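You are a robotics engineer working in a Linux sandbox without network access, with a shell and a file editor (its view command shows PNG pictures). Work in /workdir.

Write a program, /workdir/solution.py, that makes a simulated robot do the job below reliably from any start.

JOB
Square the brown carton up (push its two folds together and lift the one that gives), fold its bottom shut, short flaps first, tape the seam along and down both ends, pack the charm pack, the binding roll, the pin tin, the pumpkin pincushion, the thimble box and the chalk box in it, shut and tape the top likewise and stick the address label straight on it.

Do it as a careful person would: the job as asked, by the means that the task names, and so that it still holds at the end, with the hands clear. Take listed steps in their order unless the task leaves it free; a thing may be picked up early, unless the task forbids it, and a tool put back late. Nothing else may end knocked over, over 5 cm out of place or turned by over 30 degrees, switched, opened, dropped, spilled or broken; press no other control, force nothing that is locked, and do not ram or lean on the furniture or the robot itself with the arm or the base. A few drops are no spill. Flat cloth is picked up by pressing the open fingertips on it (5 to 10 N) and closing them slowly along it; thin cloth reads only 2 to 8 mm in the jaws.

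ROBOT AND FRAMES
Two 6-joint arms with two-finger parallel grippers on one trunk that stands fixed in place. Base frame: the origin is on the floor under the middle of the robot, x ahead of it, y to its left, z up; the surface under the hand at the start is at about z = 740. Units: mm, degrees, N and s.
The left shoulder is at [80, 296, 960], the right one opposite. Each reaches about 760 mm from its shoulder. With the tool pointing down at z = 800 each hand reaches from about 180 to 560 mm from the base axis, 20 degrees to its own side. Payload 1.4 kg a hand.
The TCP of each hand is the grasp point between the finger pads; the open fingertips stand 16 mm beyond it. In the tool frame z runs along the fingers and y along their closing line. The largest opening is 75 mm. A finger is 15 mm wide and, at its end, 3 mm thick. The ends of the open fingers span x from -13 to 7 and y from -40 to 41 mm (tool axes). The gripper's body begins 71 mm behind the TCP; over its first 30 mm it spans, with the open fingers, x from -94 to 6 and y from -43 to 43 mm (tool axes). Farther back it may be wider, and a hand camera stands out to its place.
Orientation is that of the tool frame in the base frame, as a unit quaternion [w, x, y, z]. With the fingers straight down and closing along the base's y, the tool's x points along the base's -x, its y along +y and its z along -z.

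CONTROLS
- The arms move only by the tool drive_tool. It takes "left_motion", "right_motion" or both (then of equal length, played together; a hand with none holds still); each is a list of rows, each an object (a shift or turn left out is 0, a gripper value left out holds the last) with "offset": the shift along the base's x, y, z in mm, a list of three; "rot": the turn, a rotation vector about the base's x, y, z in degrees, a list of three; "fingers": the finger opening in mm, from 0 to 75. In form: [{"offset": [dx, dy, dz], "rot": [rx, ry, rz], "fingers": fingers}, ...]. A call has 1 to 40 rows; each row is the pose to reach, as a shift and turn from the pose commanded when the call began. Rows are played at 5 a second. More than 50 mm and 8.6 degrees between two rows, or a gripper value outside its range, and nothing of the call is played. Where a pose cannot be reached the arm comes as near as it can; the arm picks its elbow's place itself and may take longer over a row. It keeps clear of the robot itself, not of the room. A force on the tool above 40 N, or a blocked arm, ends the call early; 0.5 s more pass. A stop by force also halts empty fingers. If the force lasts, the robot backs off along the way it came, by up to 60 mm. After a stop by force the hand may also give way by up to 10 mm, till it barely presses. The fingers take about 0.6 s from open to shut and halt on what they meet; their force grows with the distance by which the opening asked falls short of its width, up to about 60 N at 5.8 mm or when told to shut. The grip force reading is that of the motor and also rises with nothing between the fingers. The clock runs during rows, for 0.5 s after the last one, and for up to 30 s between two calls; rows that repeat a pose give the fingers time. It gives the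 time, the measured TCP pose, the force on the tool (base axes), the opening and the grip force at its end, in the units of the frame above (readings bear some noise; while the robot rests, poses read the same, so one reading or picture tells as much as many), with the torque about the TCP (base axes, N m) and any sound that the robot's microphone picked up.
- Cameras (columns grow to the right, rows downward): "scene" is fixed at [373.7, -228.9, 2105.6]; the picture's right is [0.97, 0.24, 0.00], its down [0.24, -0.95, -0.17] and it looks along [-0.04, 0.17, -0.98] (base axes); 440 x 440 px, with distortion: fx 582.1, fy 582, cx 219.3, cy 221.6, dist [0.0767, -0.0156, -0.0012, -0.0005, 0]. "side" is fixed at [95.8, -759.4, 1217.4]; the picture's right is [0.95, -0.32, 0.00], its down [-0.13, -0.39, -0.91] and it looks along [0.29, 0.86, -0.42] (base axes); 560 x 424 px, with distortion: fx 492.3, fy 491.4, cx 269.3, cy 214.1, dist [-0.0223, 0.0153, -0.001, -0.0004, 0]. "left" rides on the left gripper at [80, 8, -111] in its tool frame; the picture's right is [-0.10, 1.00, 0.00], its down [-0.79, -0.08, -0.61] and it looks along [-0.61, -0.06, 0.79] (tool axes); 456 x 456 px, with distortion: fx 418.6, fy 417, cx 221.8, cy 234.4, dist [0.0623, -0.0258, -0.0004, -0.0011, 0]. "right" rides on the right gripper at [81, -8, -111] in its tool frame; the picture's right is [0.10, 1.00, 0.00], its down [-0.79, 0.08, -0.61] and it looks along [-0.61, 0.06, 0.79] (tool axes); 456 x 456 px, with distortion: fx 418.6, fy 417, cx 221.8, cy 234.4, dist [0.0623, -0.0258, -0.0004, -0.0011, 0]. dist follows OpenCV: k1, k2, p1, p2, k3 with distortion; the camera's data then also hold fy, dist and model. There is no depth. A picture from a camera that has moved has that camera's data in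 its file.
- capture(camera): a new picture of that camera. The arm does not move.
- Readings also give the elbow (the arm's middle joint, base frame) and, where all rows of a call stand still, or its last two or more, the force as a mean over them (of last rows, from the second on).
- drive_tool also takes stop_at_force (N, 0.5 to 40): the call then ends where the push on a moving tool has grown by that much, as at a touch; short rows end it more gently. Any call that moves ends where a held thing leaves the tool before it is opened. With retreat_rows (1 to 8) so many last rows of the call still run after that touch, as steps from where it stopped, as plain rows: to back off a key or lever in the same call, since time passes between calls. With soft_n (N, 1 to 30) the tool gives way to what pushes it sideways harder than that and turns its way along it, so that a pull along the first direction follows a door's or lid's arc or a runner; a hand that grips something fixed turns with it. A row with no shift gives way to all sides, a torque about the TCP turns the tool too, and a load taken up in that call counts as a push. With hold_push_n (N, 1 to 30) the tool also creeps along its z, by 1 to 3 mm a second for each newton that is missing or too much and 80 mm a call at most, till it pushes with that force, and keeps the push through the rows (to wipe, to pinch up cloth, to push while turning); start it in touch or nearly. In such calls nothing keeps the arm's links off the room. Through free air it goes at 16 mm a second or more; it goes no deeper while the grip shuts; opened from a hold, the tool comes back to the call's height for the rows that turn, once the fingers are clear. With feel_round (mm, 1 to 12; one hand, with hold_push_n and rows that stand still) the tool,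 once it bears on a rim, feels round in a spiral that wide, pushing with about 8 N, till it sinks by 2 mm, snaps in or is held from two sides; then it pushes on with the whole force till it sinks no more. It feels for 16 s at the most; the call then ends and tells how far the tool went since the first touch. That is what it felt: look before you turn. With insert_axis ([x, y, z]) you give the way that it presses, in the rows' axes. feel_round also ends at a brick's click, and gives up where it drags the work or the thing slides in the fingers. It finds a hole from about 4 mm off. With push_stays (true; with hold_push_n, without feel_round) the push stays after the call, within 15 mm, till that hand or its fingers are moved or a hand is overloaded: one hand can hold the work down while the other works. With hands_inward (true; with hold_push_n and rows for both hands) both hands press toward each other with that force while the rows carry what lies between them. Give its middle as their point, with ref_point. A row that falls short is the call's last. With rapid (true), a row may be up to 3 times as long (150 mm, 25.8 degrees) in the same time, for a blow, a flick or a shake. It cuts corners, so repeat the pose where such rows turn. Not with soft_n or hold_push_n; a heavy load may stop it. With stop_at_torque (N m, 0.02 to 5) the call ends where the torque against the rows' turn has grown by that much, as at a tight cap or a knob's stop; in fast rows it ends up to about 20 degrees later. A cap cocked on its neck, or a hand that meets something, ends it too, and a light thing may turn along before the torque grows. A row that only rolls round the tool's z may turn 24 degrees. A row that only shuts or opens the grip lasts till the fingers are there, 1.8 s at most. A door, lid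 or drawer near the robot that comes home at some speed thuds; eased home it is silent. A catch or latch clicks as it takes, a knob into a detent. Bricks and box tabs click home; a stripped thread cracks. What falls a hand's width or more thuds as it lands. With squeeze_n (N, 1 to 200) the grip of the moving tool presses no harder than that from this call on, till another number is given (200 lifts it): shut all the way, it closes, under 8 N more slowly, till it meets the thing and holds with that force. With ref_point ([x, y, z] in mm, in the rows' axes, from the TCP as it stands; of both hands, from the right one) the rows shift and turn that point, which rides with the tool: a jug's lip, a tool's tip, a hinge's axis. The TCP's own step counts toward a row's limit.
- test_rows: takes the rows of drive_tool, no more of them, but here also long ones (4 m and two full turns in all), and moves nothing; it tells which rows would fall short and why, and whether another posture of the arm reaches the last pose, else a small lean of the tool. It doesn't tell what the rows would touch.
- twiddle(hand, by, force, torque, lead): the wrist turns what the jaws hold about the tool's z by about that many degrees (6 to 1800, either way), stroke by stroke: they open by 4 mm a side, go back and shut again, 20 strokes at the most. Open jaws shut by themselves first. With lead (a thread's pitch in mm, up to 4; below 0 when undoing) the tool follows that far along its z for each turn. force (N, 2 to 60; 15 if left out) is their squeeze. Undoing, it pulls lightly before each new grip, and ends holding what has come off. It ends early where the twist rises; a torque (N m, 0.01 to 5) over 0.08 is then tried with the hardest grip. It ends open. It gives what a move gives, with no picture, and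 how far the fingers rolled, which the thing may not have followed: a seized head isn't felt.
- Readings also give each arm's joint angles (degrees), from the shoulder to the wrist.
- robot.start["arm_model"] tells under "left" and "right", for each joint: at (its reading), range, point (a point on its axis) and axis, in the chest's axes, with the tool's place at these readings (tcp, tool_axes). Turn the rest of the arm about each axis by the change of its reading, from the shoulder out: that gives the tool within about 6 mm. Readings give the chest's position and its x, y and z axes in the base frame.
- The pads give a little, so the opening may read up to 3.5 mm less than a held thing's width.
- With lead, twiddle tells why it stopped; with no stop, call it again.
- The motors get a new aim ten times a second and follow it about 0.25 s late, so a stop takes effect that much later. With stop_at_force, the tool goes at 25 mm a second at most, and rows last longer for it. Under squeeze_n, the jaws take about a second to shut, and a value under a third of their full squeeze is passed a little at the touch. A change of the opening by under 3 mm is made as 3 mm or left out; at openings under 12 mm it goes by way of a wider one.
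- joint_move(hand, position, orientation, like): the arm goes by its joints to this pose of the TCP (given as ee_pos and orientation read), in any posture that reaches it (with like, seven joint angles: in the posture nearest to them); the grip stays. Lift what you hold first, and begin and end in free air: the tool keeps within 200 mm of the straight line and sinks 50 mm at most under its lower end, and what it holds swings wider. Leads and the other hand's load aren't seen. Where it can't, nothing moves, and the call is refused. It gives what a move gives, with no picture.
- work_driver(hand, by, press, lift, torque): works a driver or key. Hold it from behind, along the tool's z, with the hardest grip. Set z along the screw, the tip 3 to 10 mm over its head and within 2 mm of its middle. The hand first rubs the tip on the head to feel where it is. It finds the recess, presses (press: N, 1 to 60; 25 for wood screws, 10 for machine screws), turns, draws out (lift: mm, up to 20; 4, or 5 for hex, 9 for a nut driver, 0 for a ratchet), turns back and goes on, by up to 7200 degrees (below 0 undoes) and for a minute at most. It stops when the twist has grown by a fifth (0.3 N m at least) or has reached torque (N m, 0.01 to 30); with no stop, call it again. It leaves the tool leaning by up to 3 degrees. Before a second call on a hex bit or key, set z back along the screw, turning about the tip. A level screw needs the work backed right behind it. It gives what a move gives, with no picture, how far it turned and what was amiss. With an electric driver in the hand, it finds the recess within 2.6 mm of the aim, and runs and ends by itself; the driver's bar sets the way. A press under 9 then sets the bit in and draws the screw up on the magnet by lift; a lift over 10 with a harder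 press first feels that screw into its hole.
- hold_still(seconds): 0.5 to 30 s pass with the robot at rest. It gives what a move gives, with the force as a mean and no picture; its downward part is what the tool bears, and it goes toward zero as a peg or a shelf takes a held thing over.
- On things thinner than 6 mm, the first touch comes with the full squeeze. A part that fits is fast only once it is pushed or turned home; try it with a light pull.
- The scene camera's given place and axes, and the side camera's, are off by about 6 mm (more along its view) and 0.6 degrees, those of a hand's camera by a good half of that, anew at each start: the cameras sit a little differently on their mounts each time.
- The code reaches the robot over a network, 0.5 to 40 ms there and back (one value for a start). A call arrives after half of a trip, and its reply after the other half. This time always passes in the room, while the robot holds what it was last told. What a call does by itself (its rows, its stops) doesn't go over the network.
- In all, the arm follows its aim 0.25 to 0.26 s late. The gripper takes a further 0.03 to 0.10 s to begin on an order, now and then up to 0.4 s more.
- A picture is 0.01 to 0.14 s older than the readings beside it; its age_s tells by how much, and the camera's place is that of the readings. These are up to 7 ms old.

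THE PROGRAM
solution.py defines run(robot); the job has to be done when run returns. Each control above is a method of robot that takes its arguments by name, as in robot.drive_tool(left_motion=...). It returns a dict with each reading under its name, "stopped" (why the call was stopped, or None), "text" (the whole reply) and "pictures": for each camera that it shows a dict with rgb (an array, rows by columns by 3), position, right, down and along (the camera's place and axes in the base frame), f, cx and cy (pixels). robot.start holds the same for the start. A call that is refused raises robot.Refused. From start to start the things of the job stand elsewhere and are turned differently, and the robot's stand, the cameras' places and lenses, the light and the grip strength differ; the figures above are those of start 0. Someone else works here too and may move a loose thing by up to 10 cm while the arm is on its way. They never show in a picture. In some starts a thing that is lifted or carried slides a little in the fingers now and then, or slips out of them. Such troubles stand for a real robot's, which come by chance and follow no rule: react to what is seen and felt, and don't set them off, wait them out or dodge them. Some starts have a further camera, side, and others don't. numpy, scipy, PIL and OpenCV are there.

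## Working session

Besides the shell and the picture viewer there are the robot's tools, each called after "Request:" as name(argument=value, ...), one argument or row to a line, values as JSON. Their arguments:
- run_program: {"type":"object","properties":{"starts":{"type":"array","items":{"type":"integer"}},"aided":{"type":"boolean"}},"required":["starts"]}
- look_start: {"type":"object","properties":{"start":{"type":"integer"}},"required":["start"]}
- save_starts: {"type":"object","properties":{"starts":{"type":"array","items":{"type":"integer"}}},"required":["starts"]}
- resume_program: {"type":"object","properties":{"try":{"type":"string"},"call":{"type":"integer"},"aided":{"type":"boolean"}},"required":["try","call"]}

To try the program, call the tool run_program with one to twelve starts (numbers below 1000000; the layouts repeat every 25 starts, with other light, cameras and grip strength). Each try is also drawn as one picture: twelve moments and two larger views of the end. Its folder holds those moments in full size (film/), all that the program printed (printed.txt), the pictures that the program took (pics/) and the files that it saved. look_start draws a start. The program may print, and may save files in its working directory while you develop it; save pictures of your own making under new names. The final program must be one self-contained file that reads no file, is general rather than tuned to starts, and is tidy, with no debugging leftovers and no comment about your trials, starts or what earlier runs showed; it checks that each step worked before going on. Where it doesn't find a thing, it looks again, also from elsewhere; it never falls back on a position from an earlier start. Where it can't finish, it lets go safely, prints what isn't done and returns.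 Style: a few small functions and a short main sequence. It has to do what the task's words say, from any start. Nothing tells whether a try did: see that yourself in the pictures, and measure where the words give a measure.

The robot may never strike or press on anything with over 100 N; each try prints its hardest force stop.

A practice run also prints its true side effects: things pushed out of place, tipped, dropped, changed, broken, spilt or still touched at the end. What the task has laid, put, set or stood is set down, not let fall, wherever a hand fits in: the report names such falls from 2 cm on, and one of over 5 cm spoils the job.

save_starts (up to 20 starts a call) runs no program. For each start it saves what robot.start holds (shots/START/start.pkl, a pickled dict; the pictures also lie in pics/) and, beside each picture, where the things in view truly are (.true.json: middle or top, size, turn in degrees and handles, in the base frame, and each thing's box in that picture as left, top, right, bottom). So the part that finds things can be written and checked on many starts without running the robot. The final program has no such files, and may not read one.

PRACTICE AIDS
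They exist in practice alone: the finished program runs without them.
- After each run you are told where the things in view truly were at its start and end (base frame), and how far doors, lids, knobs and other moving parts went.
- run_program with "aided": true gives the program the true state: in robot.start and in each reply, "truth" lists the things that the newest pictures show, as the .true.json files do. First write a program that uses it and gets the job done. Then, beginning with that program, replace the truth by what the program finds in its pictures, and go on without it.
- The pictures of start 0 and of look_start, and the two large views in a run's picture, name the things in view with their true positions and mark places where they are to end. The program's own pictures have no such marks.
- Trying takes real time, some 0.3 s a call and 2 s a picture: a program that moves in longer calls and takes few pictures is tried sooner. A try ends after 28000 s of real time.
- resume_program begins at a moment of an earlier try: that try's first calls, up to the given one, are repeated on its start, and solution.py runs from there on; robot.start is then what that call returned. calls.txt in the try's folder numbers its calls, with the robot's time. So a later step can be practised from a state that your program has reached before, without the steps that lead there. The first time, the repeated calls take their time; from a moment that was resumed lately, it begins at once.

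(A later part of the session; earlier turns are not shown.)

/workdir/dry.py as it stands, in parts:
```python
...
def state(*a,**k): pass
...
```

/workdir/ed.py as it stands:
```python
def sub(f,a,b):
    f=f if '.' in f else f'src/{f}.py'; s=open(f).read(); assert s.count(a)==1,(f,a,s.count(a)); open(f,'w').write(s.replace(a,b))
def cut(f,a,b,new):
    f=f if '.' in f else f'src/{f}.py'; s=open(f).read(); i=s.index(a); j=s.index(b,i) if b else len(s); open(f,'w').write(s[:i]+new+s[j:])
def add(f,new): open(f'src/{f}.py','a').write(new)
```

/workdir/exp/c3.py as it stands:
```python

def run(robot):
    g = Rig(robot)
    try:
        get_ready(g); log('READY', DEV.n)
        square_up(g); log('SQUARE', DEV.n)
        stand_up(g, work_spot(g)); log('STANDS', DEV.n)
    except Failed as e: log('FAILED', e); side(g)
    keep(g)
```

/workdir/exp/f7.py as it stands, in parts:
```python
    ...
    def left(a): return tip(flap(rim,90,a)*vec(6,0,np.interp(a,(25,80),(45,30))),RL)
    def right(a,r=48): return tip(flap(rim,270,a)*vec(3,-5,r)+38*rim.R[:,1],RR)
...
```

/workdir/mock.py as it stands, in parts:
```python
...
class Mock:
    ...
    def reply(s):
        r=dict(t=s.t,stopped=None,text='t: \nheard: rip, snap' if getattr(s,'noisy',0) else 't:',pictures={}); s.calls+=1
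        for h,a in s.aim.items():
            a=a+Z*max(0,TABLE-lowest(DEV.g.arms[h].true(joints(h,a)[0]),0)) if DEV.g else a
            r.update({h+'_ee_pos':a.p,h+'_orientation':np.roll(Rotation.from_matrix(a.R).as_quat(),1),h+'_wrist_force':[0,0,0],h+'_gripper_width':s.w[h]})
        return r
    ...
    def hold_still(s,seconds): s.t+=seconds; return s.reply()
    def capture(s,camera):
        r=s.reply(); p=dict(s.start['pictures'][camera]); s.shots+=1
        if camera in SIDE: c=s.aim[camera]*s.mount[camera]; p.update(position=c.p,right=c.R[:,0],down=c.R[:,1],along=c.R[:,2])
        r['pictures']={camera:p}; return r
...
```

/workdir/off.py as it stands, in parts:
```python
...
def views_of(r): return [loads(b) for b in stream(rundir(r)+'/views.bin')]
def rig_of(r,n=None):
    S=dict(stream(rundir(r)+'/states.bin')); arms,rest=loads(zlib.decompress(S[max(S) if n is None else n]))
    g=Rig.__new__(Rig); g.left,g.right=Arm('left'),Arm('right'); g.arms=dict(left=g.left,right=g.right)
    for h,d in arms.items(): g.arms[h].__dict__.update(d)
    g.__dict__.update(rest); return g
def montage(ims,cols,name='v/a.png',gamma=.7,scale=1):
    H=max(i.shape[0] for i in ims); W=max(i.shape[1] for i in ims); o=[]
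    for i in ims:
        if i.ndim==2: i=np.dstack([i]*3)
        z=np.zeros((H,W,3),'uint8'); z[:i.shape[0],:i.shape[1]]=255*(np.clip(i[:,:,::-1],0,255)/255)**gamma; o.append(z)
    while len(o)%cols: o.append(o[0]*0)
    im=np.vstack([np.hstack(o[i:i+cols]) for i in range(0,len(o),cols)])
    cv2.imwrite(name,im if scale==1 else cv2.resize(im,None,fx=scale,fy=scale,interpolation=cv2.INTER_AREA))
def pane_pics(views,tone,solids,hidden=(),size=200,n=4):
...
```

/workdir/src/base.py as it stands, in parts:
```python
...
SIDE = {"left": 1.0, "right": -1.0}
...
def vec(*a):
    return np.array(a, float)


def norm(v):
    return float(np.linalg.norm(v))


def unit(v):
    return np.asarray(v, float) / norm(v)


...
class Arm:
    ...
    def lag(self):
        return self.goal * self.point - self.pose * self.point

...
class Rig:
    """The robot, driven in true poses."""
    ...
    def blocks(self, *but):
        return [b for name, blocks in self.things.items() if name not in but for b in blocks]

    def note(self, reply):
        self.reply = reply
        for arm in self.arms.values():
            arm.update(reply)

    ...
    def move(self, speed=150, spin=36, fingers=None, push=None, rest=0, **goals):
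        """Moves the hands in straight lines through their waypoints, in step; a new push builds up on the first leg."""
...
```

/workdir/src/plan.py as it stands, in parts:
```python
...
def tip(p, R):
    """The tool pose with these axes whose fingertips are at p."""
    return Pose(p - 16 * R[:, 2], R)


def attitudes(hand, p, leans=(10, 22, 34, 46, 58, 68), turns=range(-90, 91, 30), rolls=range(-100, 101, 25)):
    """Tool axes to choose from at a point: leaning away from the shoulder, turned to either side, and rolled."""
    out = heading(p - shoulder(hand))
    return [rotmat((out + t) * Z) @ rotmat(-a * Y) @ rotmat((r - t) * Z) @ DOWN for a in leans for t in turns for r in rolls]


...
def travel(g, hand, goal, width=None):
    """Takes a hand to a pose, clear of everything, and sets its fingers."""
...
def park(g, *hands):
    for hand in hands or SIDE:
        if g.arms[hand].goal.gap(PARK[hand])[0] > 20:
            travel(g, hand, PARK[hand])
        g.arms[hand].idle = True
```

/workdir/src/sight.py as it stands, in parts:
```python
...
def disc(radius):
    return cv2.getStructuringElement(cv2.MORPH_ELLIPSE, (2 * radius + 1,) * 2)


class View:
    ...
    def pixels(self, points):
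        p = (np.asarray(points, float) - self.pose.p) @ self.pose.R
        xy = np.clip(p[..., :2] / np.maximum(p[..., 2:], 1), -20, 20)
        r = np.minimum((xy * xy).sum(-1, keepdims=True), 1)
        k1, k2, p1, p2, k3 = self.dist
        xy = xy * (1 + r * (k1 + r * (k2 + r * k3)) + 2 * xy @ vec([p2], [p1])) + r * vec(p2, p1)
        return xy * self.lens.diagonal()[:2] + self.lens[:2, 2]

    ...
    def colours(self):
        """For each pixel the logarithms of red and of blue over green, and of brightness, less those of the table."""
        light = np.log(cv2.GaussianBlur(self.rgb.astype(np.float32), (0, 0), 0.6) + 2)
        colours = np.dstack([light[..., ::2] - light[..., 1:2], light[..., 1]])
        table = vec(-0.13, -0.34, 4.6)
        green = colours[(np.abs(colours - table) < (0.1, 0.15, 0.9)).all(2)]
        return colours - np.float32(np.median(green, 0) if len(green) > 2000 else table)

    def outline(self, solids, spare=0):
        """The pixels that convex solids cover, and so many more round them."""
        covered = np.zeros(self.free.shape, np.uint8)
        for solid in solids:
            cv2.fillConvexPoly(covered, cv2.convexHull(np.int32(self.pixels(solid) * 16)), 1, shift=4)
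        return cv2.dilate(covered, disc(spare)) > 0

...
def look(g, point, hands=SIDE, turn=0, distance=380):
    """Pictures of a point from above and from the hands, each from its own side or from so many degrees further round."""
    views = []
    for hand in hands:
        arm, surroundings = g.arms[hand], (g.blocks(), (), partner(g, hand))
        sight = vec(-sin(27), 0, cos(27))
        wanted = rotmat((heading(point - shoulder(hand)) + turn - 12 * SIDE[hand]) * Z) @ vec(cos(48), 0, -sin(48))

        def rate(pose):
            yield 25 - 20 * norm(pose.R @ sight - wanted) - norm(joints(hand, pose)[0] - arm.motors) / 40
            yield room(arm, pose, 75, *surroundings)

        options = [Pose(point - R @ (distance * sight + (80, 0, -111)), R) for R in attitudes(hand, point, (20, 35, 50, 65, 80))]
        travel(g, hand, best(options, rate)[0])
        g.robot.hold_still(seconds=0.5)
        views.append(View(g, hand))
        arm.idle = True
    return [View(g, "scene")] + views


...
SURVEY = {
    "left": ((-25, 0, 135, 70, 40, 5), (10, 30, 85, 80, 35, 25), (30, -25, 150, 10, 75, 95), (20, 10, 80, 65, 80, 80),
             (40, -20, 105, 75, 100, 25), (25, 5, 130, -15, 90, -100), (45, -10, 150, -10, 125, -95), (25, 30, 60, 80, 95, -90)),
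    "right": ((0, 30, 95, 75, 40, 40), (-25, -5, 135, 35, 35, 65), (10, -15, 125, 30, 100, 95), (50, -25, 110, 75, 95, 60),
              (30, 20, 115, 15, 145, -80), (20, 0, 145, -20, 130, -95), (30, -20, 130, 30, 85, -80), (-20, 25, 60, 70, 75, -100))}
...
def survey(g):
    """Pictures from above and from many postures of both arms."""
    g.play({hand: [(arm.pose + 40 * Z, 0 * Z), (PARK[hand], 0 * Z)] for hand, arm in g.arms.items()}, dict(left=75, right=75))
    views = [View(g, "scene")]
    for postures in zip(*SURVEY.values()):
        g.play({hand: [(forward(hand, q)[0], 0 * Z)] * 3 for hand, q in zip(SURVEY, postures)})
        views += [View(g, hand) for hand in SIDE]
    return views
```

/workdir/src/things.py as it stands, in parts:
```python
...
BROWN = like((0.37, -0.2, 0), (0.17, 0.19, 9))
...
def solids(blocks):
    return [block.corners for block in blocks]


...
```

Request:
run_program(
  starts=[0,2],
  aided=true,
)

```text
start 0: the program crashed; ended at 4 s after 2 calls; force stops 0; side effects: none; picture: runs/060_start0/film.png
truly, at the start (base frame, mm): brown carton middle [348.0, -25.0, 742.0], turned -90.0 degrees; charm pack middle [253.0, 155.0, 752.0], turned -90.0 degrees; brown carton inside top [303.0, -25.0, 813.0], turned -90.0 degrees; binding roll middle [266.0, 282.0, 759.0], turned 173.0 degrees; pin tin middle [343.0, 155.0, 750.0], turned -90.0 degrees; pumpkin pincushion middle [458.0, 222.0, 756.0], turned -61.0 degrees; thimble box middle [541.0, 300.0, 756.0], turned -100.0 degrees; chalk box middle [433.0, 312.0, 750.0], turned -172.0 degrees; address label middle [531.0, 205.0, 815.0], turned -90.0 degrees; brown carton left bottom flap middle [266.0, 5.0, 748.0], turned to 0.0 degrees (shut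 90.0, open 0.0); brown carton front bottom flap middle [262.0, -25.0, 742.0], turned to 0.0 degrees (shut 90.0, open 0.0); brown carton left wall middle [348.0, 5.0, 748.0], turned to 2.0 degrees (shut 90.0, open 0.0); brown carton back bottom flap middle [262.0, -165.0, 751.0], turned to 0.0 degrees (shut 90.0, open 0.0); brown carton left top flap middle [430.0, 5.0, 748.0], turned to 0.0 degrees (shut 90.0, open 0.0); brown carton back wall middle [348.0, -165.0, 751.0], turned to 178.0 degrees (shut 90.0, open 0.0); brown carton front top flap middle [434.0, -25.0, 742.0], turned to 0.0 degrees (shut 90.0, open 0.0)
truly, at the end (base frame, mm): brown carton middle [348.0, -25.0, 742.0], turned -90.0 degrees; charm pack middle [253.0, 155.0, 752.0], turned -90.0 degrees; brown carton inside top [303.0, -25.0, 813.0], turned -90.0 degrees; binding roll middle [266.0, 282.0, 759.0], turned 173.0 degrees; pin tin middle [343.0, 155.0, 750.0], turned -90.0 degrees; pumpkin pincushion middle [458.0, 222.0, 756.0], turned -61.0 degrees; thimble box middle [541.0, 300.0, 756.0], turned -100.0 degrees; chalk box middle [433.0, 312.0, 750.0], turned -172.0 degrees; address label middle [531.0, 205.0, 815.0], turned -90.0 degrees; swift arm middle [368.0, -543.0, 748.0], turned 0.0 degrees; swift arm middle [368.0, -605.0, 748.0], turned 0.0 degrees; red tape gun middle [382.0, -363.0, 769.0], turned 10.0 degrees; upper swift foot middle [368.0, -670.0, 750.0], turned 0.0 degrees; brown carton right bottom flap middle [266.0, -195.0, 744.0], turned to -0.0 degrees (shut 90.0, open 0.0); brown carton right wall middle [348.0, -195.0, 744.0], turned to 2.0 degrees (shut 90.0, open 0.0); brown carton back bottom flap middle [262.0, -165.0, 751.0], turned to 0.0 degrees (shut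 90.0, open 0.0)
truly, parts that move: brown carton left bottom flap turns from 90 (shut) to 0 (open) degrees: 0 at the start, 0 to 0 on the way, 0 at the end; brown carton front bottom flap turns from 90 (shut) to 0 (open) degrees: 0 at the start, 0 to 0 on the way, 0 at the end; brown carton left wall turns from 90 (shut) to 0 (open) degrees: 2 at the start, 2 to 2 on the way, 2 at the end; brown carton back bottom flap turns from 90 (shut) to 0 (open) degrees: 0 at the start, 0 to 0 on the way, 0 at the end; brown carton left top flap turns from 90 (shut) to 0 (open) degrees: 0 at the start, 0 to 0 on the way, 0 at the end; brown carton back wall turns from 90 (shut) to 0 (open) degrees: 178 at the start, 178 to 178 on the way, 178 at the end; brown carton front top flap turns from 90 (shut) to 0 (open) degrees: 0 at the start, 0 to 0 on the way, 0 at the end; brown carton right bottom flap turns from 90 (shut) to 0 (open) degrees: -0 at the start, -0 to -0 on the way, -0 at the end
Traceback (most recent call last):
  File "solution.py", line 1434, in run
    get_ready(g); log('READY', DEV.n)
    ~~~~~~~~~^^^
  File "solution.py", line 980, in get_ready
    views = survey(g)
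  File "solution.py", line 767, in survey
    views = [View(g, "scene")]
             ~~~~^^^^^^^^^^^^
  File "solution.py", line 1409, in _view2
    _view(v, g, name); v.truth = DEV.last; v.n = DEV.n
    ~~~~~^^^^^^^^^^^^
  File "solution.py", line 537, in __init__
    g.note(g.robot.capture(camera=name))
    ~~~~~~^^^^^^^^^^^^^^^^^^^^^^^^^^^^^^
  File "solution.py", line 254, in note
    arm.update(reply)
    ~~~~~~~~~~^^^^^^^
  File "solution.py", line 213, in update
    w, x, y, z = reply[self.name + "_orientation"]
                 ~~~~~^^^^^^^^^^^^^^^^^^^^^^^^^^^^
KeyError: 'left_orientation'

start 2: the program crashed; ended at 3 s after 2 calls; force stops 0; side effects: none; picture: runs/060_start2/film.png
truly, at the start (base frame, mm): brown carton middle [498.0, -199.0, 742.0], turned -112.0 degrees; charm pack middle [481.0, -40.0, 752.0], turned -3.0 degrees; brown carton inside top [457.0, -182.0, 813.0], turned -112.0 degrees; binding roll middle [403.0, 49.0, 759.0], turned 14.0 degrees; pin tin middle [510.0, 64.0, 750.0], turned 35.0 degrees; pumpkin pincushion middle [529.0, 160.0, 756.0], turned -86.0 degrees; thimble box middle [636.0, -56.0, 756.0], turned -116.0 degrees; chalk box middle [632.0, 58.0, 750.0], turned -110.0 degrees; address label middle [722.0, 67.0, 815.0], turned -95.0 degrees; brown carton front bottom flap middle [418.0, -166.0, 742.0], turned to 0.0 degrees (shut 90.0, open 0.0); brown carton left bottom flap middle [433.0, -140.0, 748.0], turned to 0.0 degrees (shut 90.0, open 0.0); brown carton back bottom flap middle [366.0, -296.0, 751.0], turned to 0.0 degrees (shut 90.0, open 0.0); brown carton right bottom flap middle [358.0, -326.0, 744.0], turned to -0.0 degrees (shut 90.0, open 0.0); brown carton left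 wall middle [510.0, -171.0, 748.0], turned to 2.0 degrees (shut 90.0, open 0.0); brown carton back wall middle [446.0, -328.0, 751.0], turned to 178.0 degrees (shut 90.0, open 0.0); brown carton left top flap middle [586.0, -202.0, 748.0], turned to 0.0 degrees (shut 90.0, open 0.0)
truly, at the end (base frame, mm): brown carton middle [498.0, -199.0, 742.0], turned -112.0 degrees; charm pack middle [481.0, -40.0, 752.0], turned -3.0 degrees; brown carton inside top [457.0, -182.0, 813.0], turned -112.0 degrees; binding roll middle [403.0, 49.0, 759.0], turned 14.0 degrees; pin tin middle [510.0, 64.0, 750.0], turned 35.0 degrees; pumpkin pincushion middle [529.0, 160.0, 756.0], turned -86.0 degrees; thimble box middle [636.0, -56.0, 756.0], turned -116.0 degrees; chalk box middle [632.0, 58.0, 750.0], turned -110.0 degrees; address label middle [722.0, 67.0, 815.0], turned -95.0 degrees; brown carton right bottom flap middle [358.0, -326.0, 744.0], turned to -0.0 degrees (shut 90.0, open 0.0); brown carton back bottom flap middle [366.0, -296.0, 751.0], turned to 0.0 degrees (shut 90.0, open 0.0); brown carton right wall middle [435.0, -357.0, 744.0], turned to 2.0 degrees (shut 90.0, open 0.0); brown carton back wall middle [446.0, -328.0, 751.0], turned to 178.0 degrees (shut 90.0, open 0.0); red tape gun middle [519.0, -528.0, 769.0], turned 7.0 degrees; brown carton back top flap middle [526.0, -361.0, 751.0], turned to 0.0 degrees (shut 90.0, open 0.0); swift arm middle [518.0, -693.0, 748.0], turned 0.0 degrees
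truly, parts that move: brown carton front bottom flap turns from 90 (shut) to 0 (open) degrees: 0 at the start, 0 to 0 on the way, 0 at the end; brown carton left bottom flap turns from 90 (shut) to 0 (open) degrees: 0 at the start, 0 to 0 on the way, 0 at the end; brown carton back bottom flap turns from 90 (shut) to 0 (open) degrees: 0 at the start, 0 to 0 on the way, 0 at the end; brown carton right bottom flap turns from 90 (shut) to 0 (open) degrees: -0 at the start, -0 to -0 on the way, -0 at the end; brown carton left wall turns from 90 (shut) to 0 (open) degrees: 2 at the start, 2 to 2 on the way, 2 at the end; brown carton back wall turns from 90 (shut) to 0 (open) degrees: 178 at the start, 178 to 178 on the way, 178 at the end; brown carton left top flap turns from 90 (shut) to 0 (open) degrees: 0 at the start, 0 to 0 on the way, 0 at the end; brown carton back top flap turns from 90 (shut) to 0 (open) degrees: 0 at the start, 0 to 0 on the way, 0 at the end
Traceback (most recent call last):
  File "solution.py", line 1434, in run
    get_ready(g); log('READY', DEV.n)
    ~~~~~~~~~^^^
  File "solution.py", line 980, in get_ready
    views = survey(g)
  File "solution.py", line 767, in survey
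    views = [View(g, "scene")]
             ~~~~^^^^^^^^^^^^
  File "solution.py", line 1409, in _view2
    _view(v, g, name); v.truth = DEV.last; v.n = DEV.n
    ~~~~~^^^^^^^^^^^^
  File "solution.py", line 537, in __init__
    g.note(g.robot.capture(camera=name))
    ~~~~~~^^^^^^^^^^^^^^^^^^^^^^^^^^^^^^
  File "solution.py", line 254, in note
    arm.update(reply)
    ~~~~~~~~~~^^^^^^^
  File "solution.py", line 213, in update
    w, x, y, z = reply[self.name + "_orientation"]
                 ~~~~~^^^^^^^^^^^^^^^^^^^^^^^^^^^^
KeyError: 'left_orientation'
```

```bash
cd /workdir && ./lg READY
```

```text
== runs/060_start0/
== runs/060_start2/
```

```bash
cd /workdir && python3 - <<'E'
from ed import *
sub('sight','''        g.note(g.robot.capture(camera=name))
        picture = g.reply["pictures"][name]
''','''        if name in SIDE:
            g.note(g.robot.hold_still(seconds=0.5))
        picture = g.robot.capture(camera=name)["pictures"][name]
''')
sub('sight','''        g.robot.hold_still(seconds=0.5)
        views.append''','''        views.append''')
sub('sight','0 * Z)] * 3 for hand, q in zip(SURVEY','0 * Z)] for hand, q in zip(SURVEY')
sub('mock.py',"r=s.reply(); p=dict(","r=dict(text='t:',stopped=None); p=dict(")
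E
./mk exp/c3.py; python3 dry.py 'square_up(g)' 2
```

```text
low: 
max s/calls/pics/cpu [150  61  16   3]
```

Request:
run_program(
  starts=[0,2],
  aided=true,
)

```text
start 0: the program ran to its end; ended at 262 s after 136 calls; force stops 0; side effects: none; picture: runs/061_start0/film.png
truly, at the start (base frame, mm): brown carton middle [348.0, -25.0, 742.0], turned -90.0 degrees; charm pack middle [253.0, 155.0, 752.0], turned -90.0 degrees; brown carton inside top [303.0, -25.0, 813.0], turned -90.0 degrees; binding roll middle [266.0, 282.0, 759.0], turned 173.0 degrees; pin tin middle [343.0, 155.0, 750.0], turned -90.0 degrees; pumpkin pincushion middle [458.0, 222.0, 756.0], turned -61.0 degrees; thimble box middle [541.0, 300.0, 756.0], turned -100.0 degrees; chalk box middle [433.0, 312.0, 750.0], turned -172.0 degrees; address label middle [531.0, 205.0, 815.0], turned -90.0 degrees; brown carton left bottom flap middle [266.0, 5.0, 748.0], turned to 0.0 degrees (shut 90.0, open 0.0); brown carton front bottom flap middle [262.0, -25.0, 742.0], turned to 0.0 degrees (shut 90.0, open 0.0); brown carton left wall middle [348.0, 5.0, 748.0], turned to 2.0 degrees (shut 90.0, open 0.0); brown carton back bottom flap middle [262.0, -165.0, 751.0], turned to 0.0 degrees (shut 90.0, open 0.0); brown carton left top flap middle [430.0, 5.0, 748.0], turned to 0.0 degrees (shut 90.0, open 0.0); brown carton back wall middle [348.0, -165.0, 751.0], turned to 178.0 degrees (shut 90.0, open 0.0); brown carton front top flap middle [434.0, -25.0, 742.0], turned to 0.0 degrees (shut 90.0, open 0.0)
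truly, at the end (base frame, mm): brown carton middle [369.0, -77.0, 861.0], turned -56.0 degrees; charm pack middle [253.0, 156.0, 752.0], turned -89.0 degrees; brown carton inside top [429.0, -37.0, 906.0], turned -56.0 degrees; binding roll middle [266.0, 282.0, 759.0], turned 173.0 degrees; pin tin middle [343.0, 155.0, 750.0], turned -90.0 degrees; pumpkin pincushion middle [458.0, 222.0, 756.0], turned -61.0 degrees; thimble box middle [541.0, 300.0, 756.0], turned -100.0 degrees; chalk box middle [433.0, 312.0, 750.0], turned -172.0 degrees; address label middle [531.0, 205.0, 815.0], turned -90.0 degrees; brown carton front bottom flap middle [369.0, -77.0, 948.0], turned to 0.1 degrees (shut 90.0, open 0.0); brown carton right bottom flap middle [491.0, -132.0, 944.0], turned to -0.0 degrees (shut 90.0, open 0.0); brown carton left bottom flap middle [378.0, 37.0, 944.0], turned to 0.5 degrees (shut 90.0, open 0.0); brown carton back bottom flap middle [500.0, -18.0, 948.0], turned to 0.4 degrees (shut 90.0, open 0.0); brown carton right wall middle [491.0, -132.0, 861.0], turned to 80.0 degrees (shut 90.0, open 0.0); brown carton left wall middle [378.0, 37.0, 861.0], turned to 80.0 degrees (shut 90.0, open 0.0); brown carton front top flap middle [370.0, -77.0, 775.0], turned to 1.3 degrees (shut 90.0, open 0.0)
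truly, parts that move: brown carton left bottom flap turns from 90 (shut) to 0 (open) degrees: 0 at the start, 0 to 0.5 on the way, 0.5 at the end; brown carton front bottom flap turns from 90 (shut) to 0 (open) degrees: 0 at the start, 0 to 0.1 on the way, 0.1 at the end; brown carton left wall turns from 90 (shut) to 0 (open) degrees: 2 at the start, 2 to 103.7 on the way, 80 at the end; brown carton back bottom flap turns from 90 (shut) to 0 (open) degrees: 0 at the start, -4.2 to 0.4 on the way, 0.4 at the end; brown carton left top flap turns from 90 (shut) to 0 (open) degrees: 0 at the start, 0 to 1.3 on the way, 1.3 at the end; brown carton back wall turns from 90 (shut) to 0 (open) degrees: 178 at the start, 45 to 178 on the way, 100 at the end; brown carton front top flap turns from 90 (shut) to 0 (open) degrees: 0 at the start, 0 to 1.3 on the way, 1.3 at the end; brown carton right bottom flap turns from 90 (shut) to 0 (open) degrees: -0 at the start, -0 to -0 on the way, -0 at the end

start 2: the program ran to its end; ended at 380 s after 201 calls; force stops 0; side effects: none; picture: runs/061_start2/film.png
truly, at the start (base frame, mm): brown carton middle [498.0, -199.0, 742.0], turned -112.0 degrees; charm pack middle [481.0, -40.0, 752.0], turned -3.0 degrees; brown carton inside top [457.0, -182.0, 813.0], turned -112.0 degrees; binding roll middle [403.0, 49.0, 759.0], turned 14.0 degrees; pin tin middle [510.0, 64.0, 750.0], turned 35.0 degrees; pumpkin pincushion middle [529.0, 160.0, 756.0], turned -86.0 degrees; thimble box middle [636.0, -56.0, 756.0], turned -116.0 degrees; chalk box middle [632.0, 58.0, 750.0], turned -110.0 degrees; address label middle [722.0, 67.0, 815.0], turned -95.0 degrees; brown carton front bottom flap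 middle [418.0, -166.0, 742.0], turned to 0.0 degrees (shut 90.0, open 0.0); brown carton left bottom flap middle [433.0, -140.0, 748.0], turned to 0.0 degrees (shut 90.0, open 0.0); brown carton back bottom flap middle [366.0, -296.0, 751.0], turned to 0.0 degrees (shut 90.0, open 0.0); brown carton right bottom flap middle [358.0, -326.0, 744.0], turned to -0.0 degrees (shut 90.0, open 0.0); brown carton left wall middle [510.0, -171.0, 748.0], turned to 2.0 degrees (shut 90.0, open 0.0); brown carton back wall middle [446.0, -328.0, 751.0], turned to 178.0 degrees (shut 90.0, open 0.0); brown carton left top flap middle [586.0, -202.0, 748.0], turned to 0.0 degrees (shut 90.0, open 0.0)
truly, at the end (base frame, mm): brown carton middle [352.0, -188.0, 861.0], turned -59.0 degrees; charm pack middle [421.0, 168.0, 752.0], turned -1.0 degrees; brown carton inside top [414.0, -151.0, 906.0], turned -59.0 degrees; binding roll middle [403.0, 49.0, 759.0], turned 14.0 degrees; pin tin middle [510.0, 64.0, 750.0], turned 35.0 degrees; pumpkin pincushion middle [529.0, 160.0, 756.0], turned -86.0 degrees; thimble box middle [636.0, -56.0, 756.0], turned -116.0 degrees; chalk box middle [632.0, 58.0, 750.0], turned -110.0 degrees; address label middle [722.0, 67.0, 815.0], turned -95.0 degrees; brown carton front bottom flap middle [352.0, -188.0, 948.0], turned to 0.2 degrees (shut 90.0, open 0.0); brown carton left bottom flap middle [367.0, -74.0, 944.0], turned to 0.0 degrees (shut 90.0, open 0.0); brown carton right bottom flap middle [471.0, -249.0, 944.0], turned to -0.0 degrees (shut 90.0, open 0.0); brown carton back bottom flap middle [486.0, -135.0, 948.0], turned to -0.1 degrees (shut 90.0, open 0.0); brown carton left wall middle [367.0, -74.0, 861.0], turned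 to 80.4 degrees (shut 90.0, open 0.0); brown carton right wall middle [471.0, -249.0, 861.0], turned to 80.4 degrees (shut 90.0, open 0.0); brown carton front top flap middle [353.0, -188.0, 775.0], turned to 1.0 degrees (shut 90.0, open 0.0)
truly, parts that move: brown carton front bottom flap turns from 90 (shut) to 0 (open) degrees: 0 at the start, 0 to 0.2 on the way, 0.2 at the end; brown carton left bottom flap turns from 90 (shut) to 0 (open) degrees: 0 at the start, 0 to 0 on the way, 0 at the end; brown carton back bottom flap turns from 90 (shut) to 0 (open) degrees: 0 at the start, -0.3 to 0.3 on the way, -0.1 at the end; brown carton right bottom flap turns from 90 (shut) to 0 (open) degrees: -0 at the start, -0 to -0 on the way, -0 at the end; brown carton left wall turns from 90 (shut) to 0 (open) degrees: 2 at the start, 2 to 104.9 on the way, 80.4 at the end; brown carton back wall turns from 90 (shut) to 0 (open) degrees: 178 at the start, 45 to 178 on the way, 99.6 at the end; brown carton left top flap turns from 90 (shut) to 0 (open) degrees: 0 at the start, 0 to 2 on the way, 2 at the end; brown carton back top flap turns from 90 (shut) to 0 (open) degrees: 0 at the start, 0 to 0 on the way, 0 at the end
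```

```bash
cd /workdir && ./lg READY
```

```text
== runs/061_start0/
READY 65
carton [339.9 -92.5 0.5] 0.78 0.38
squaring [15 -7] 4.5 -30 3.8
chose 0 of 108 15.0
chose 0 of 108 15.0
carton [344.8 -93.9 -0.2] 0.78 0.40
squaring [0 0] 0.0 -30 5.1
#92 at folds l [313 87 746] e[-2 8 2] F[0 4 5] w0 | r [315 -272 747] e[0 -2 0] F[0 -1 0] w20 carton[353 -27 742] y-91 t0 BW=178 LW=2 RW=2
#94 pushed l [318 82 744] e[3 2 0] F[1 18 8] w0 | r [318 -271 748] e[4 -1 0] F[0 -18 1] w20 carton[355 -23 742] y-91 t0 BW=177
#95 lifted l [319 82 744] e[3 2 0] F[0 17 6] w0 | r [319 -267 779] e[5 0 2] F[2 -20 2] w20 
#96 a30 l [318 79 745] e[2 0 2] F[0 8 6] w0 | r [317 -256 817] e[3 -4 0] F[0 -8 1] w20 
#97 a90 l [317 79 746] e[2 0 2] F[1 4 5] w0 | r [320 -126 886] e[5 4 6] F[-3 -3 2] w20 
#98 a50 l [317 80 746] e[2 0 2] F[1 2 6] w0 | r [316 -218 853] e[2 -2 2] F[3 -1 1] w20 
#103 track [345 -76 787] yaw -1 err [-8.2 4.7 0.4] 0.3 skew -51 flaps [0 0 0 0] ['0.59', '0.59'] l [317 80 746] e[2 1 2] F[1 2 7] w0 | r [241 -198 964] e[2 -1 0] F[1 1 0] w20 carton[354 -25 742] y-91 t0 BW=142 LW=37
#108 astride l [318 80 746] e[2 1 3] F[0 2 1] w0 | r [350 -79 877] e[5 -2 3] F[1 -2 8] w50 carton[356 -25 743] y-89 t1 BW=76 LW=103 RW=103
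#112 over r [360 12 844] e[14 8 23] F[-2 -6 13] w50 carton[371 9 742] y-87 t0 BW=45 RW=135
#120 track [351 -7 813] yaw 1 err [-7.9 4.1 0.4] -0.4 skew -7 flaps [0 0 0 0] ['0.50'] l [264 112 984] e[1 1 -1] F[0 -1 0] w0 | r [255 -160 983] e[0 1 -1] F[1 1 0] w50 carton[358 -2 742] y-89 t0 BW=97 LW=82 RW=82
SQUARE 120
stand r 50 0 -1 2.3
#125 gripped r [446 -5 998] e[0 1 1] F[0 0 0] w3 carton[418 2 824] y-91 t45 BB=-4 BW=99 LW=80 RW=80
#136 track [433 -40 861] yaw 35 err [-1 7 0] 0.8 skew -9 flaps [16 1 -4 -1] ['0.31'] r [299 -167 1060] e[1 2 1] F[0 0 2] w35 carton[369 -77 861] y-56 t90 BW=100
STANDS 136
== runs/061_start2/
READY 68
carton [462 -271.6 -22.1] 0.81 0.50
squaring [-17 12] 18.1 0 9.3
shift charm l [412 156] 10.5
charm pack [471.1 -51.4 -1.3] 0.67 0.56
shift charm l [412 156] 10.5
#83 took charm pack l [471 -51 748] e[0 1 2] F[-1 0 0] w55 carton[498 -199 742] y-112 t0 BW=178 LW=2
carton [462.1 -272.1 -21.9] 0.81 0.51
squaring [-17 22] 17.9 0 10.2
chose 11 of 108 14.2
chose 0 of 108 15.0
carton [461.5 -264.4 -16.1] 0.79 0.55
squaring [-17 14] 12.1 0 10.5
chose 11 of 108 14.2
chose 0 of 108 15.0
carton [460.8 -262.4 -14.5] 0.80 0.56
squaring [-16 12] 10.5 0 10.5
chose 11 of 108 14.2
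chose 0 of 108 15.0
carton [461 -261 -13.4] 0.80 0.55
squaring [-16 11] 9.4 0 10.6
chose 10 of 108 14.3
chose 0 of 108 15.0
carton [452.9 -249.1 -5.4] 0.81 0.55
squaring [0 0] 0.0 0 12.0
#157 at folds l [468 -68 746] e[-2 9 2] F[0 2 3] w0 | r [436 -426 744] e[0 -2 -3] F[1 -1 0] w20 carton[469 -174 742] y-96 t0
#159 pushed l [468 -78 745] e[-1 -1 1] F[3 17 5] w0 | r [437 -421 746] e[1 3 -2] F[-1 -17 -1] w20 carton[470 -170 742] y-95 t0 BW=177
#160 lifted l [468 -78 744] e[-1 -1 1] F[2 18 5] w0 | r [436 -415 781] e[0 7 4] F[-1 -16 2] w20 
#161 a30 l [468 -77 745] e[-2 0 2] F[1 7 4] w0 | r [440 -407 817] e[1 -1 0] F[-2 -6 1] w20 
#162 a90 l [468 -76 746] e[-1 0 2] F[0 3 4] w0 | r [452 -286 882] e[2 -1 2] F[0 -2 1] w20 
#163 a50 l [468 -76 745] e[-1 1 2] F[2 0 5] w0 | r [441 -369 851] e[0 3 0] F[-1 0 0] w20 
#168 track [452 -233 784] yaw -5 err [-9.2 -4.1 -1.2] -0.2 skew -55 flaps [0 0 0 0] ['0.50', '0.50'] l [468 -76 745] e[-1 1 2] F[1 1 5] w0 | r [303 -292 964] e[2 -2 0] F[1 0 0] w20 carton[466 -170 742] y-95 t0 LW=35
#173 astride l [469 -76 746] e[0 1 2] F[5 -2 0] w0 | r [453 -231 872] e[1 1 -2] F[2 0 6] w50 carton[467 -172 743] y-95 t1 BW=75 LT=2 LW=104 RW=104
#177 over r [472 -147 840] e[13 3 19] F[-4 -4 10] w50 carton[480 -145 742] y-99 t0 BW=45 RW=135
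#185 track [460 -166 813] yaw -9 err [-9.3 -6.3 0.2] 0.8 skew -8 flaps [0 0 0 0] ['0.55'] l [356 -45 979] e[1 2 1] F[-1 0 0] w0 | r [317 -259 986] e[3 -2 0] F[1 0 0] w50 carton[471 -151 742] y-100 t0 BW=97 LW=82 RW=82
SQUARE 185
stand r 30 -10 -1 18.8
#190 gripped r [468 -166 971] e[0 2 -2] F[-1 -1 0] w3 carton[487 -152 802] y-101 t30 BW=98 LW=81 RW=81
#201 track [412 -168 861] yaw 31 err [-6.7 -6.6 0 ] -0.3 skew -10 flaps [1 0 2 8] ['0.39'] r [277 -211 1053] e[2 2 -1] F[0 1 0] w35 carton[352 -188 861] y-59 t90 BW=99 LW=80 RW=80
STANDS 201
```

```bash
cd /workdir && cat >> off.py <<'E'
def overlay(v,blocks,size=300,pad=30):
    P=v.pixels(np.concatenate(solids(blocks))); lo=np.clip(P.min(0)-pad*np.ptp(P,axis=0).max()/200,0,None).astype(int); hi=(P.max(0)+pad*np.ptp(P,axis=0).max()/200).astype(int)
    a=v.rgb[lo[1]:hi[1],lo[0]:hi[0]]; f=size/max(a.shape[:2]); a=cv2.resize(a,None,fx=f,fy=f)
    for b in blocks:
        Q=np.int32(((v.pixels(b.corners)-lo+.5)*f-.5)*16); cv2.polylines(a,[cv2.convexHull(Q)],1,(255,255,0),1,cv2.LINE_AA,4)
    return a
E
cat > /tmp/d.py <<'E'
exec(open('/workdir/off.py').read())
for n in range(100,112):
    g=rig_of('061_2',n)
    if norm(g.left.push)>1: print(n,[(a.lag.round(),a.push.round(1),a.force.round()) for a in g.arms.values()])
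ims=[]
for r in('061_0','061_2'):
    V=views_of(r)[-3:]; g=rig_of(r); ims+=pane_pics(V,BROWN,solids(g.carton.blocks()),solids(g.blocks('carton','clutter')),230)
montage(ims,6)
E
python3 /tmp/d.py
```

```text
102 [(array([ 0.,  2., -7.]), array([ 0.,  0., -5.]), array([-3.,  1.,  7.])), (array([-0., -0.,  0.]), array([ 0.,  0., -5.]), array([-0.,  1.,  5.]))]
103 [(array([-6.,  2., -8.]), array([-1.7,  1. , -5. ]), array([ 2., -2.,  6.])), (array([0., 1., 0.]), array([ 1.5,  1.3, -5. ]), array([-2., -1.,  4.]))]
```

View /workdir/v/a.png

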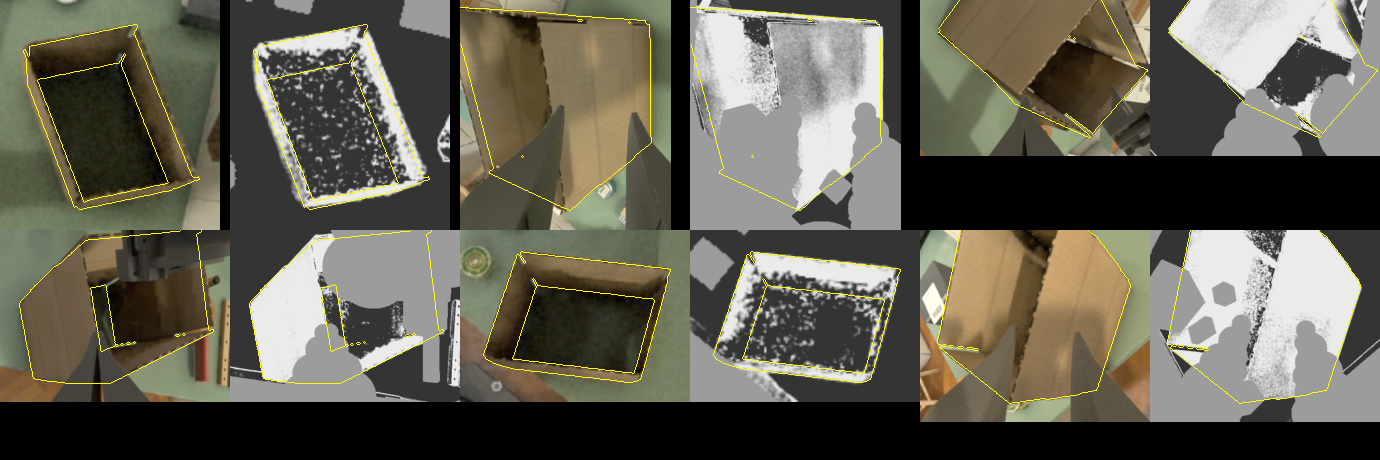

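```bash
cd /workdir && cat > exp/c4.py <<'E'

def run(robot):
    g = Rig(robot); f=g.frames['carton']; park(g,'left')
    for k,(lean,w) in enumerate(((0,70),(10,70),(25,70),(-10,70),(0,0))):
        p=f*vec(-20,-60,11); R=attitudes('right',p,[lean],[0],[0])[0]; d=(-1)**k*vec(-20,10,0)
        travel(g,'right',tip(p,R)+30*Z,w); g.move(right=tip(p,R),speed=80); g.move(right=tip(p,R),push=dict(right=-10*Z)); state(g,'on %d'%lean,True)
        g.move(right=tip(p+d,R),push=dict(right=-10*Z+4*unit(d)),speed=40); state(g,'moved',True)
        g.move(right=[g.right.pose,g.right.pose+30*Z])
E
./mk exp/c4.py @061_2:96
cat > /tmp/d.py <<'E'
exec(open('/workdir/off.py').read())
for r in('061_0','061_2'):
  g=rig_of(r)
  for v in views_of(r)[-3:]:
    m=(cv2.erode(np.uint8(v.outline(solids(g.carton.blocks()))),disc(3))>0)&v.free; c=v.colours[m]; o=np.argsort(c[:,2])
    print(v.name,*[' '.join('%.2f'%x for x in (*np.median(c[k],0),*c[k].std(0)[:2]))+' |' for k in np.array_split(o,4)])
E
python3 /tmp/d.py; sed -n 95,98p runs/061_start2/calls.txt | cut -c1-80
```

```text
runs/061_start2
left 0.55 -0.49 -1.67 0.09 0.16 | 0.35 -0.15 -0.35 0.05 0.11 | 0.35 -0.09 -0.17 0.02 0.02 | 0.36 -0.09 -0.11 0.04 0.03 |
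right 0.39 -0.30 -0.56 0.07 0.13 | 0.33 -0.08 -0.12 0.03 0.06 | 0.30 -0.03 0.06 0.02 0.03 | 0.35 -0.10 0.35 0.02 0.03 |
scene 0.53 -0.47 -1.96 0.10 0.25 | 0.44 -0.42 -1.32 0.05 0.11 | 0.39 -0.30 -0.95 0.04 0.09 | 0.35 -0.15 -0.63 0.04 0.08 |
left 0.58 -0.50 -2.14 0.09 0.15 | 0.40 -0.16 -0.78 0.05 0.10 | 0.37 -0.11 -0.56 0.02 0.03 | 0.37 -0.11 -0.50 0.03 0.06 |
right 0.38 -0.23 -0.93 0.07 0.18 | 0.36 -0.10 -0.46 0.02 0.04 | 0.37 -0.15 -0.18 0.02 0.02 | 0.37 -0.13 -0.08 0.03 0.03 |
scene 0.49 -0.45 -1.59 0.11 0.16 | 0.43 -0.35 -1.08 0.04 0.09 | 0.38 -0.20 -0.62 0.05 0.10 | 0.36 -0.13 -0.17 0.03 0.03 |
95 166.1 s capture
96 166.1 s capture
97 173.0 s drive_tool
98 177.6 s drive_tool
```

Request:
resume_program(
  try="061_start2",
  call=96,
  aided=true,
)

```text
start 2: the program ran to its end; ended at 214 s after 37 calls; force stops 0; side effects: none; picture: runs/062_start2/film.png
truly, at the start (base frame, mm): brown carton middle [498.0, -199.0, 742.0], turned -112.0 degrees; charm pack middle [481.0, -40.0, 752.0], turned -3.0 degrees; brown carton inside top [457.0, -182.0, 813.0], turned -112.0 degrees; binding roll middle [403.0, 49.0, 759.0], turned 14.0 degrees; pin tin middle [510.0, 64.0, 750.0], turned 35.0 degrees; pumpkin pincushion middle [529.0, 160.0, 756.0], turned -86.0 degrees; thimble box middle [636.0, -56.0, 756.0], turned -116.0 degrees; chalk box middle [632.0, 58.0, 750.0], turned -110.0 degrees; address label middle [722.0, 67.0, 815.0], turned -95.0 degrees; brown carton front bottom flap middle [418.0, -166.0, 742.0], turned to 0.0 degrees (shut 90.0, open 0.0); brown carton left bottom flap middle [433.0, -140.0, 748.0], turned to 0.0 degrees (shut 90.0, open 0.0); brown carton back bottom flap middle [366.0, -296.0, 751.0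], turned to 0.0 degrees (shut 90.0, open 0.0); brown carton right bottom flap middle [358.0, -326.0, 744.0], turned to -0.0 degrees (shut 90.0, open 0.0); brown carton left wall middle [510.0, -171.0, 748.0], turned to 2.0 degrees (shut 90.0, open 0.0); brown carton back wall middle [446.0, -328.0, 751.0], turned to 178.0 degrees (shut 90.0, open 0.0); brown carton left top flap middle [586.0, -202.0, 748.0], turned to 0.0 degrees (shut 90.0, open 0.0)
truly, at the end (base frame, mm): brown carton middle [502.0, -188.0, 742.0], turned -120.0 degrees; charm pack middle [421.0, 168.0, 752.0], turned -1.0 degrees; brown carton inside top [464.0, -166.0, 813.0], turned -120.0 degrees; binding roll middle [403.0, 49.0, 759.0], turned 14.0 degrees; pin tin middle [510.0, 64.0, 750.0], turned 35.0 degrees; pumpkin pincushion middle [529.0, 160.0, 756.0], turned -86.0 degrees; thimble box middle [636.0, -56.0, 756.0], turned -116.0 degrees; chalk box middle [632.0, 58.0, 750.0], turned -110.0 degrees; address label middle [722.0, 67.0, 815.0], turned -95.0 degrees; brown carton back wall middle [433.0, -310.0, 751.0], turned to 178.0 degrees (shut 90.0, open 0.0); brown carton back bottom flap middle [358.0, -267.0, 751.0], turned to 0.0 degrees (shut 90.0, open 0.0); brown carton back top flap middle [508.0, -353.0, 751.0], turned to 0.0 degrees (shut 90.0, open 0.0); brown carton front bottom flap middle [427.0, -146.0, 742.0], turned to 0.1 degrees (shut 90.0, open 0.0); brown carton left wall middle [517.0, -162.0, 748.0], turned to 2.0 degrees (shut 90.0, open 0.0); brown carton front top flap middle [577.0, -231.0, 742.0], turned to -0.0 degrees (shut 90.0, open 0.0); brown carton left bottom flap middle [446.0, -121.0, 748.0], turned to 0.0 degrees (shut 90.0, open 0.0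)
truly, parts that move: brown carton front bottom flap turns from 90 (shut) to 0 (open) degrees: 0 at the start, 0 to 0.1 on the way, 0.1 at the end; brown carton left bottom flap turns from 90 (shut) to 0 (open) degrees: 0 at the start, 0 to 0 on the way, 0 at the end; brown carton back bottom flap turns from 90 (shut) to 0 (open) degrees: 0 at the start, 0 to 0 on the way, 0 at the end; brown carton right bottom flap turns from 90 (shut) to 0 (open) degrees: -0 at the start, -0 to -0 on the way, -0 at the end; brown carton left wall turns from 90 (shut) to 0 (open) degrees: 2 at the start, 2 to 2 on the way, 2 at the end; brown carton back wall turns from 90 (shut) to 0 (open) degrees: 178 at the start, 178 to 178 on the way, 178 at the end; brown carton left top flap turns from 90 (shut) to 0 (open) degrees: 0 at the start, 0 to 0 on the way, 0 at the end; brown carton back top flap turns from 90 (shut) to 0 (open) degrees: 0 at the start, 0 to 0 on the way, 0 at the end
```

```bash
cd /workdir && ./lg
```

```text
== runs/062_start2/
#101 on 0 r [422 -319 751] e[0 1 0] F[0 -1 9] w69 carton[498 -199 743] y-112 t1 BW=178 LW=2
#103 moved r [403 -306 751] e[1 4 0] F[5 -2 9] w69 carton[483 -188 745] y-113 t2
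#108 on 10 r [422 -318 752] e[1 2 1] F[0 -1 10] w69 carton[484 -190 744] y-114 t1
#110 moved r [455 -327 752] e[14 3 1] F[-1 0 8] w70 carton[517 -197 744] y-114 t1
#115 on 25 r [422 -319 753] e[1 1 2] F[-2 -1 12] w69 carton[517 -198 745] y-115 t2
#117 moved r [405 -307 753] e[3 3 2] F[6 -2 9] w69 carton[503 -189 745] y-116 t2
#122 on -10 r [424 -319 751] e[3 2 0] F[-1 0 10] w69 carton[504 -190 745] y-117 t2
#124 moved r [435 -324 751] e[-6 6 0] F[-5 2 10] w70 carton[513 -192 745] y-116 t2
#130 on 0 r [422 -320 750] e[0 0 -1] F[2 0 11] w0 carton[514 -192 745] y-116 t2
#132 moved r [403 -310 750] e[1 0 -1] F[4 -1 10] w0 carton[503 -188 745] y-119 t2
```

```bash
cd /workdir; cat pl7.py; python3 pl7.py | head -40
```

```text
exec(open('src/base.py').read()+open('exp/lib1.py').read()+open('src/plan.py').read())
import sys
L,Rr=Arm('left'),Arm('right')
B=[(u,-17,0,18) for u in(-140,-110,-80,-45)]+[(34+28*cos(a),10+28*sin(a),0,33) for a in range(0,360,60)]+[(100,-30,0,30),(135,-42,0,29)]
def rate(c,dh,beta,top,th0,th1=-58):
    rim=upright((*c,top),heading(shoulder('left')-vec(*c,0))-90+dh); G=Pose((-52,-17,0),axes(vec(sin(beta),0,-cos(beta)),X))
    Rr.held=np.array([[*(G.inv()*vec(*b[:3])),b[3]] for b in B])
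    P=[gun_at(rim,*a)*REV.inv()*G for a in((-125,-45,th0),(-95,14,min(th0,30)),(10,14,10),(40,14,-30),(60,14,th1),(115,14,th1),(113,-55,th1),(120,-55,-35))]
    m0=min(Rr.margin(p) for p in P[:2]); m=min(Rr.margin(p) for p in P[2:])
    if min(m,m0)<0: return m0,m,0
    O=[arm_balls(Rr,p,22) for p in P[4:]]; O=(np.vstack([o[0] for o in O]),np.concatenate([o[1] for o in O]))
    bl=carton_blocks(rim,90,90)[:1]
    opts=[tip(rim*vec(55,s,3),R) for s in(75,) for R in attitudes('left',rim.p,(20,32,44,56,68),range(-90,16,15),range(-100,101,25))]
    def rt(p):
        yield L.margin(p)
        b=arm_balls(L,p,0); yield between((b[0][10:],b[1][10:]),O)
        yield (distances(b[0][16:],bl)-b[1][16:]).min()+10
    return m0,m,best(opts,rt)[1]
H=(-20,-10,0,10); beta=int(sys.argv[1])
print(beta,H)
for c in((350,-120),(400,-120),(400,-180),(400,-240),(470,-130),(470,-200)):
    print(c,' | '.join(' /'.join('%3d%3d%3d'%rate(c,dh,beta,top,40) for top in(912,844)) for dh in H),flush=True)Traceback (most recent call last):
  File "/workdir/pl7.py", line 19, in <module>
    H=(-20,-10,0,10); beta=int(sys.argv[1])
                               ~~~~~~~~^^^
IndexError: list index out of range
```

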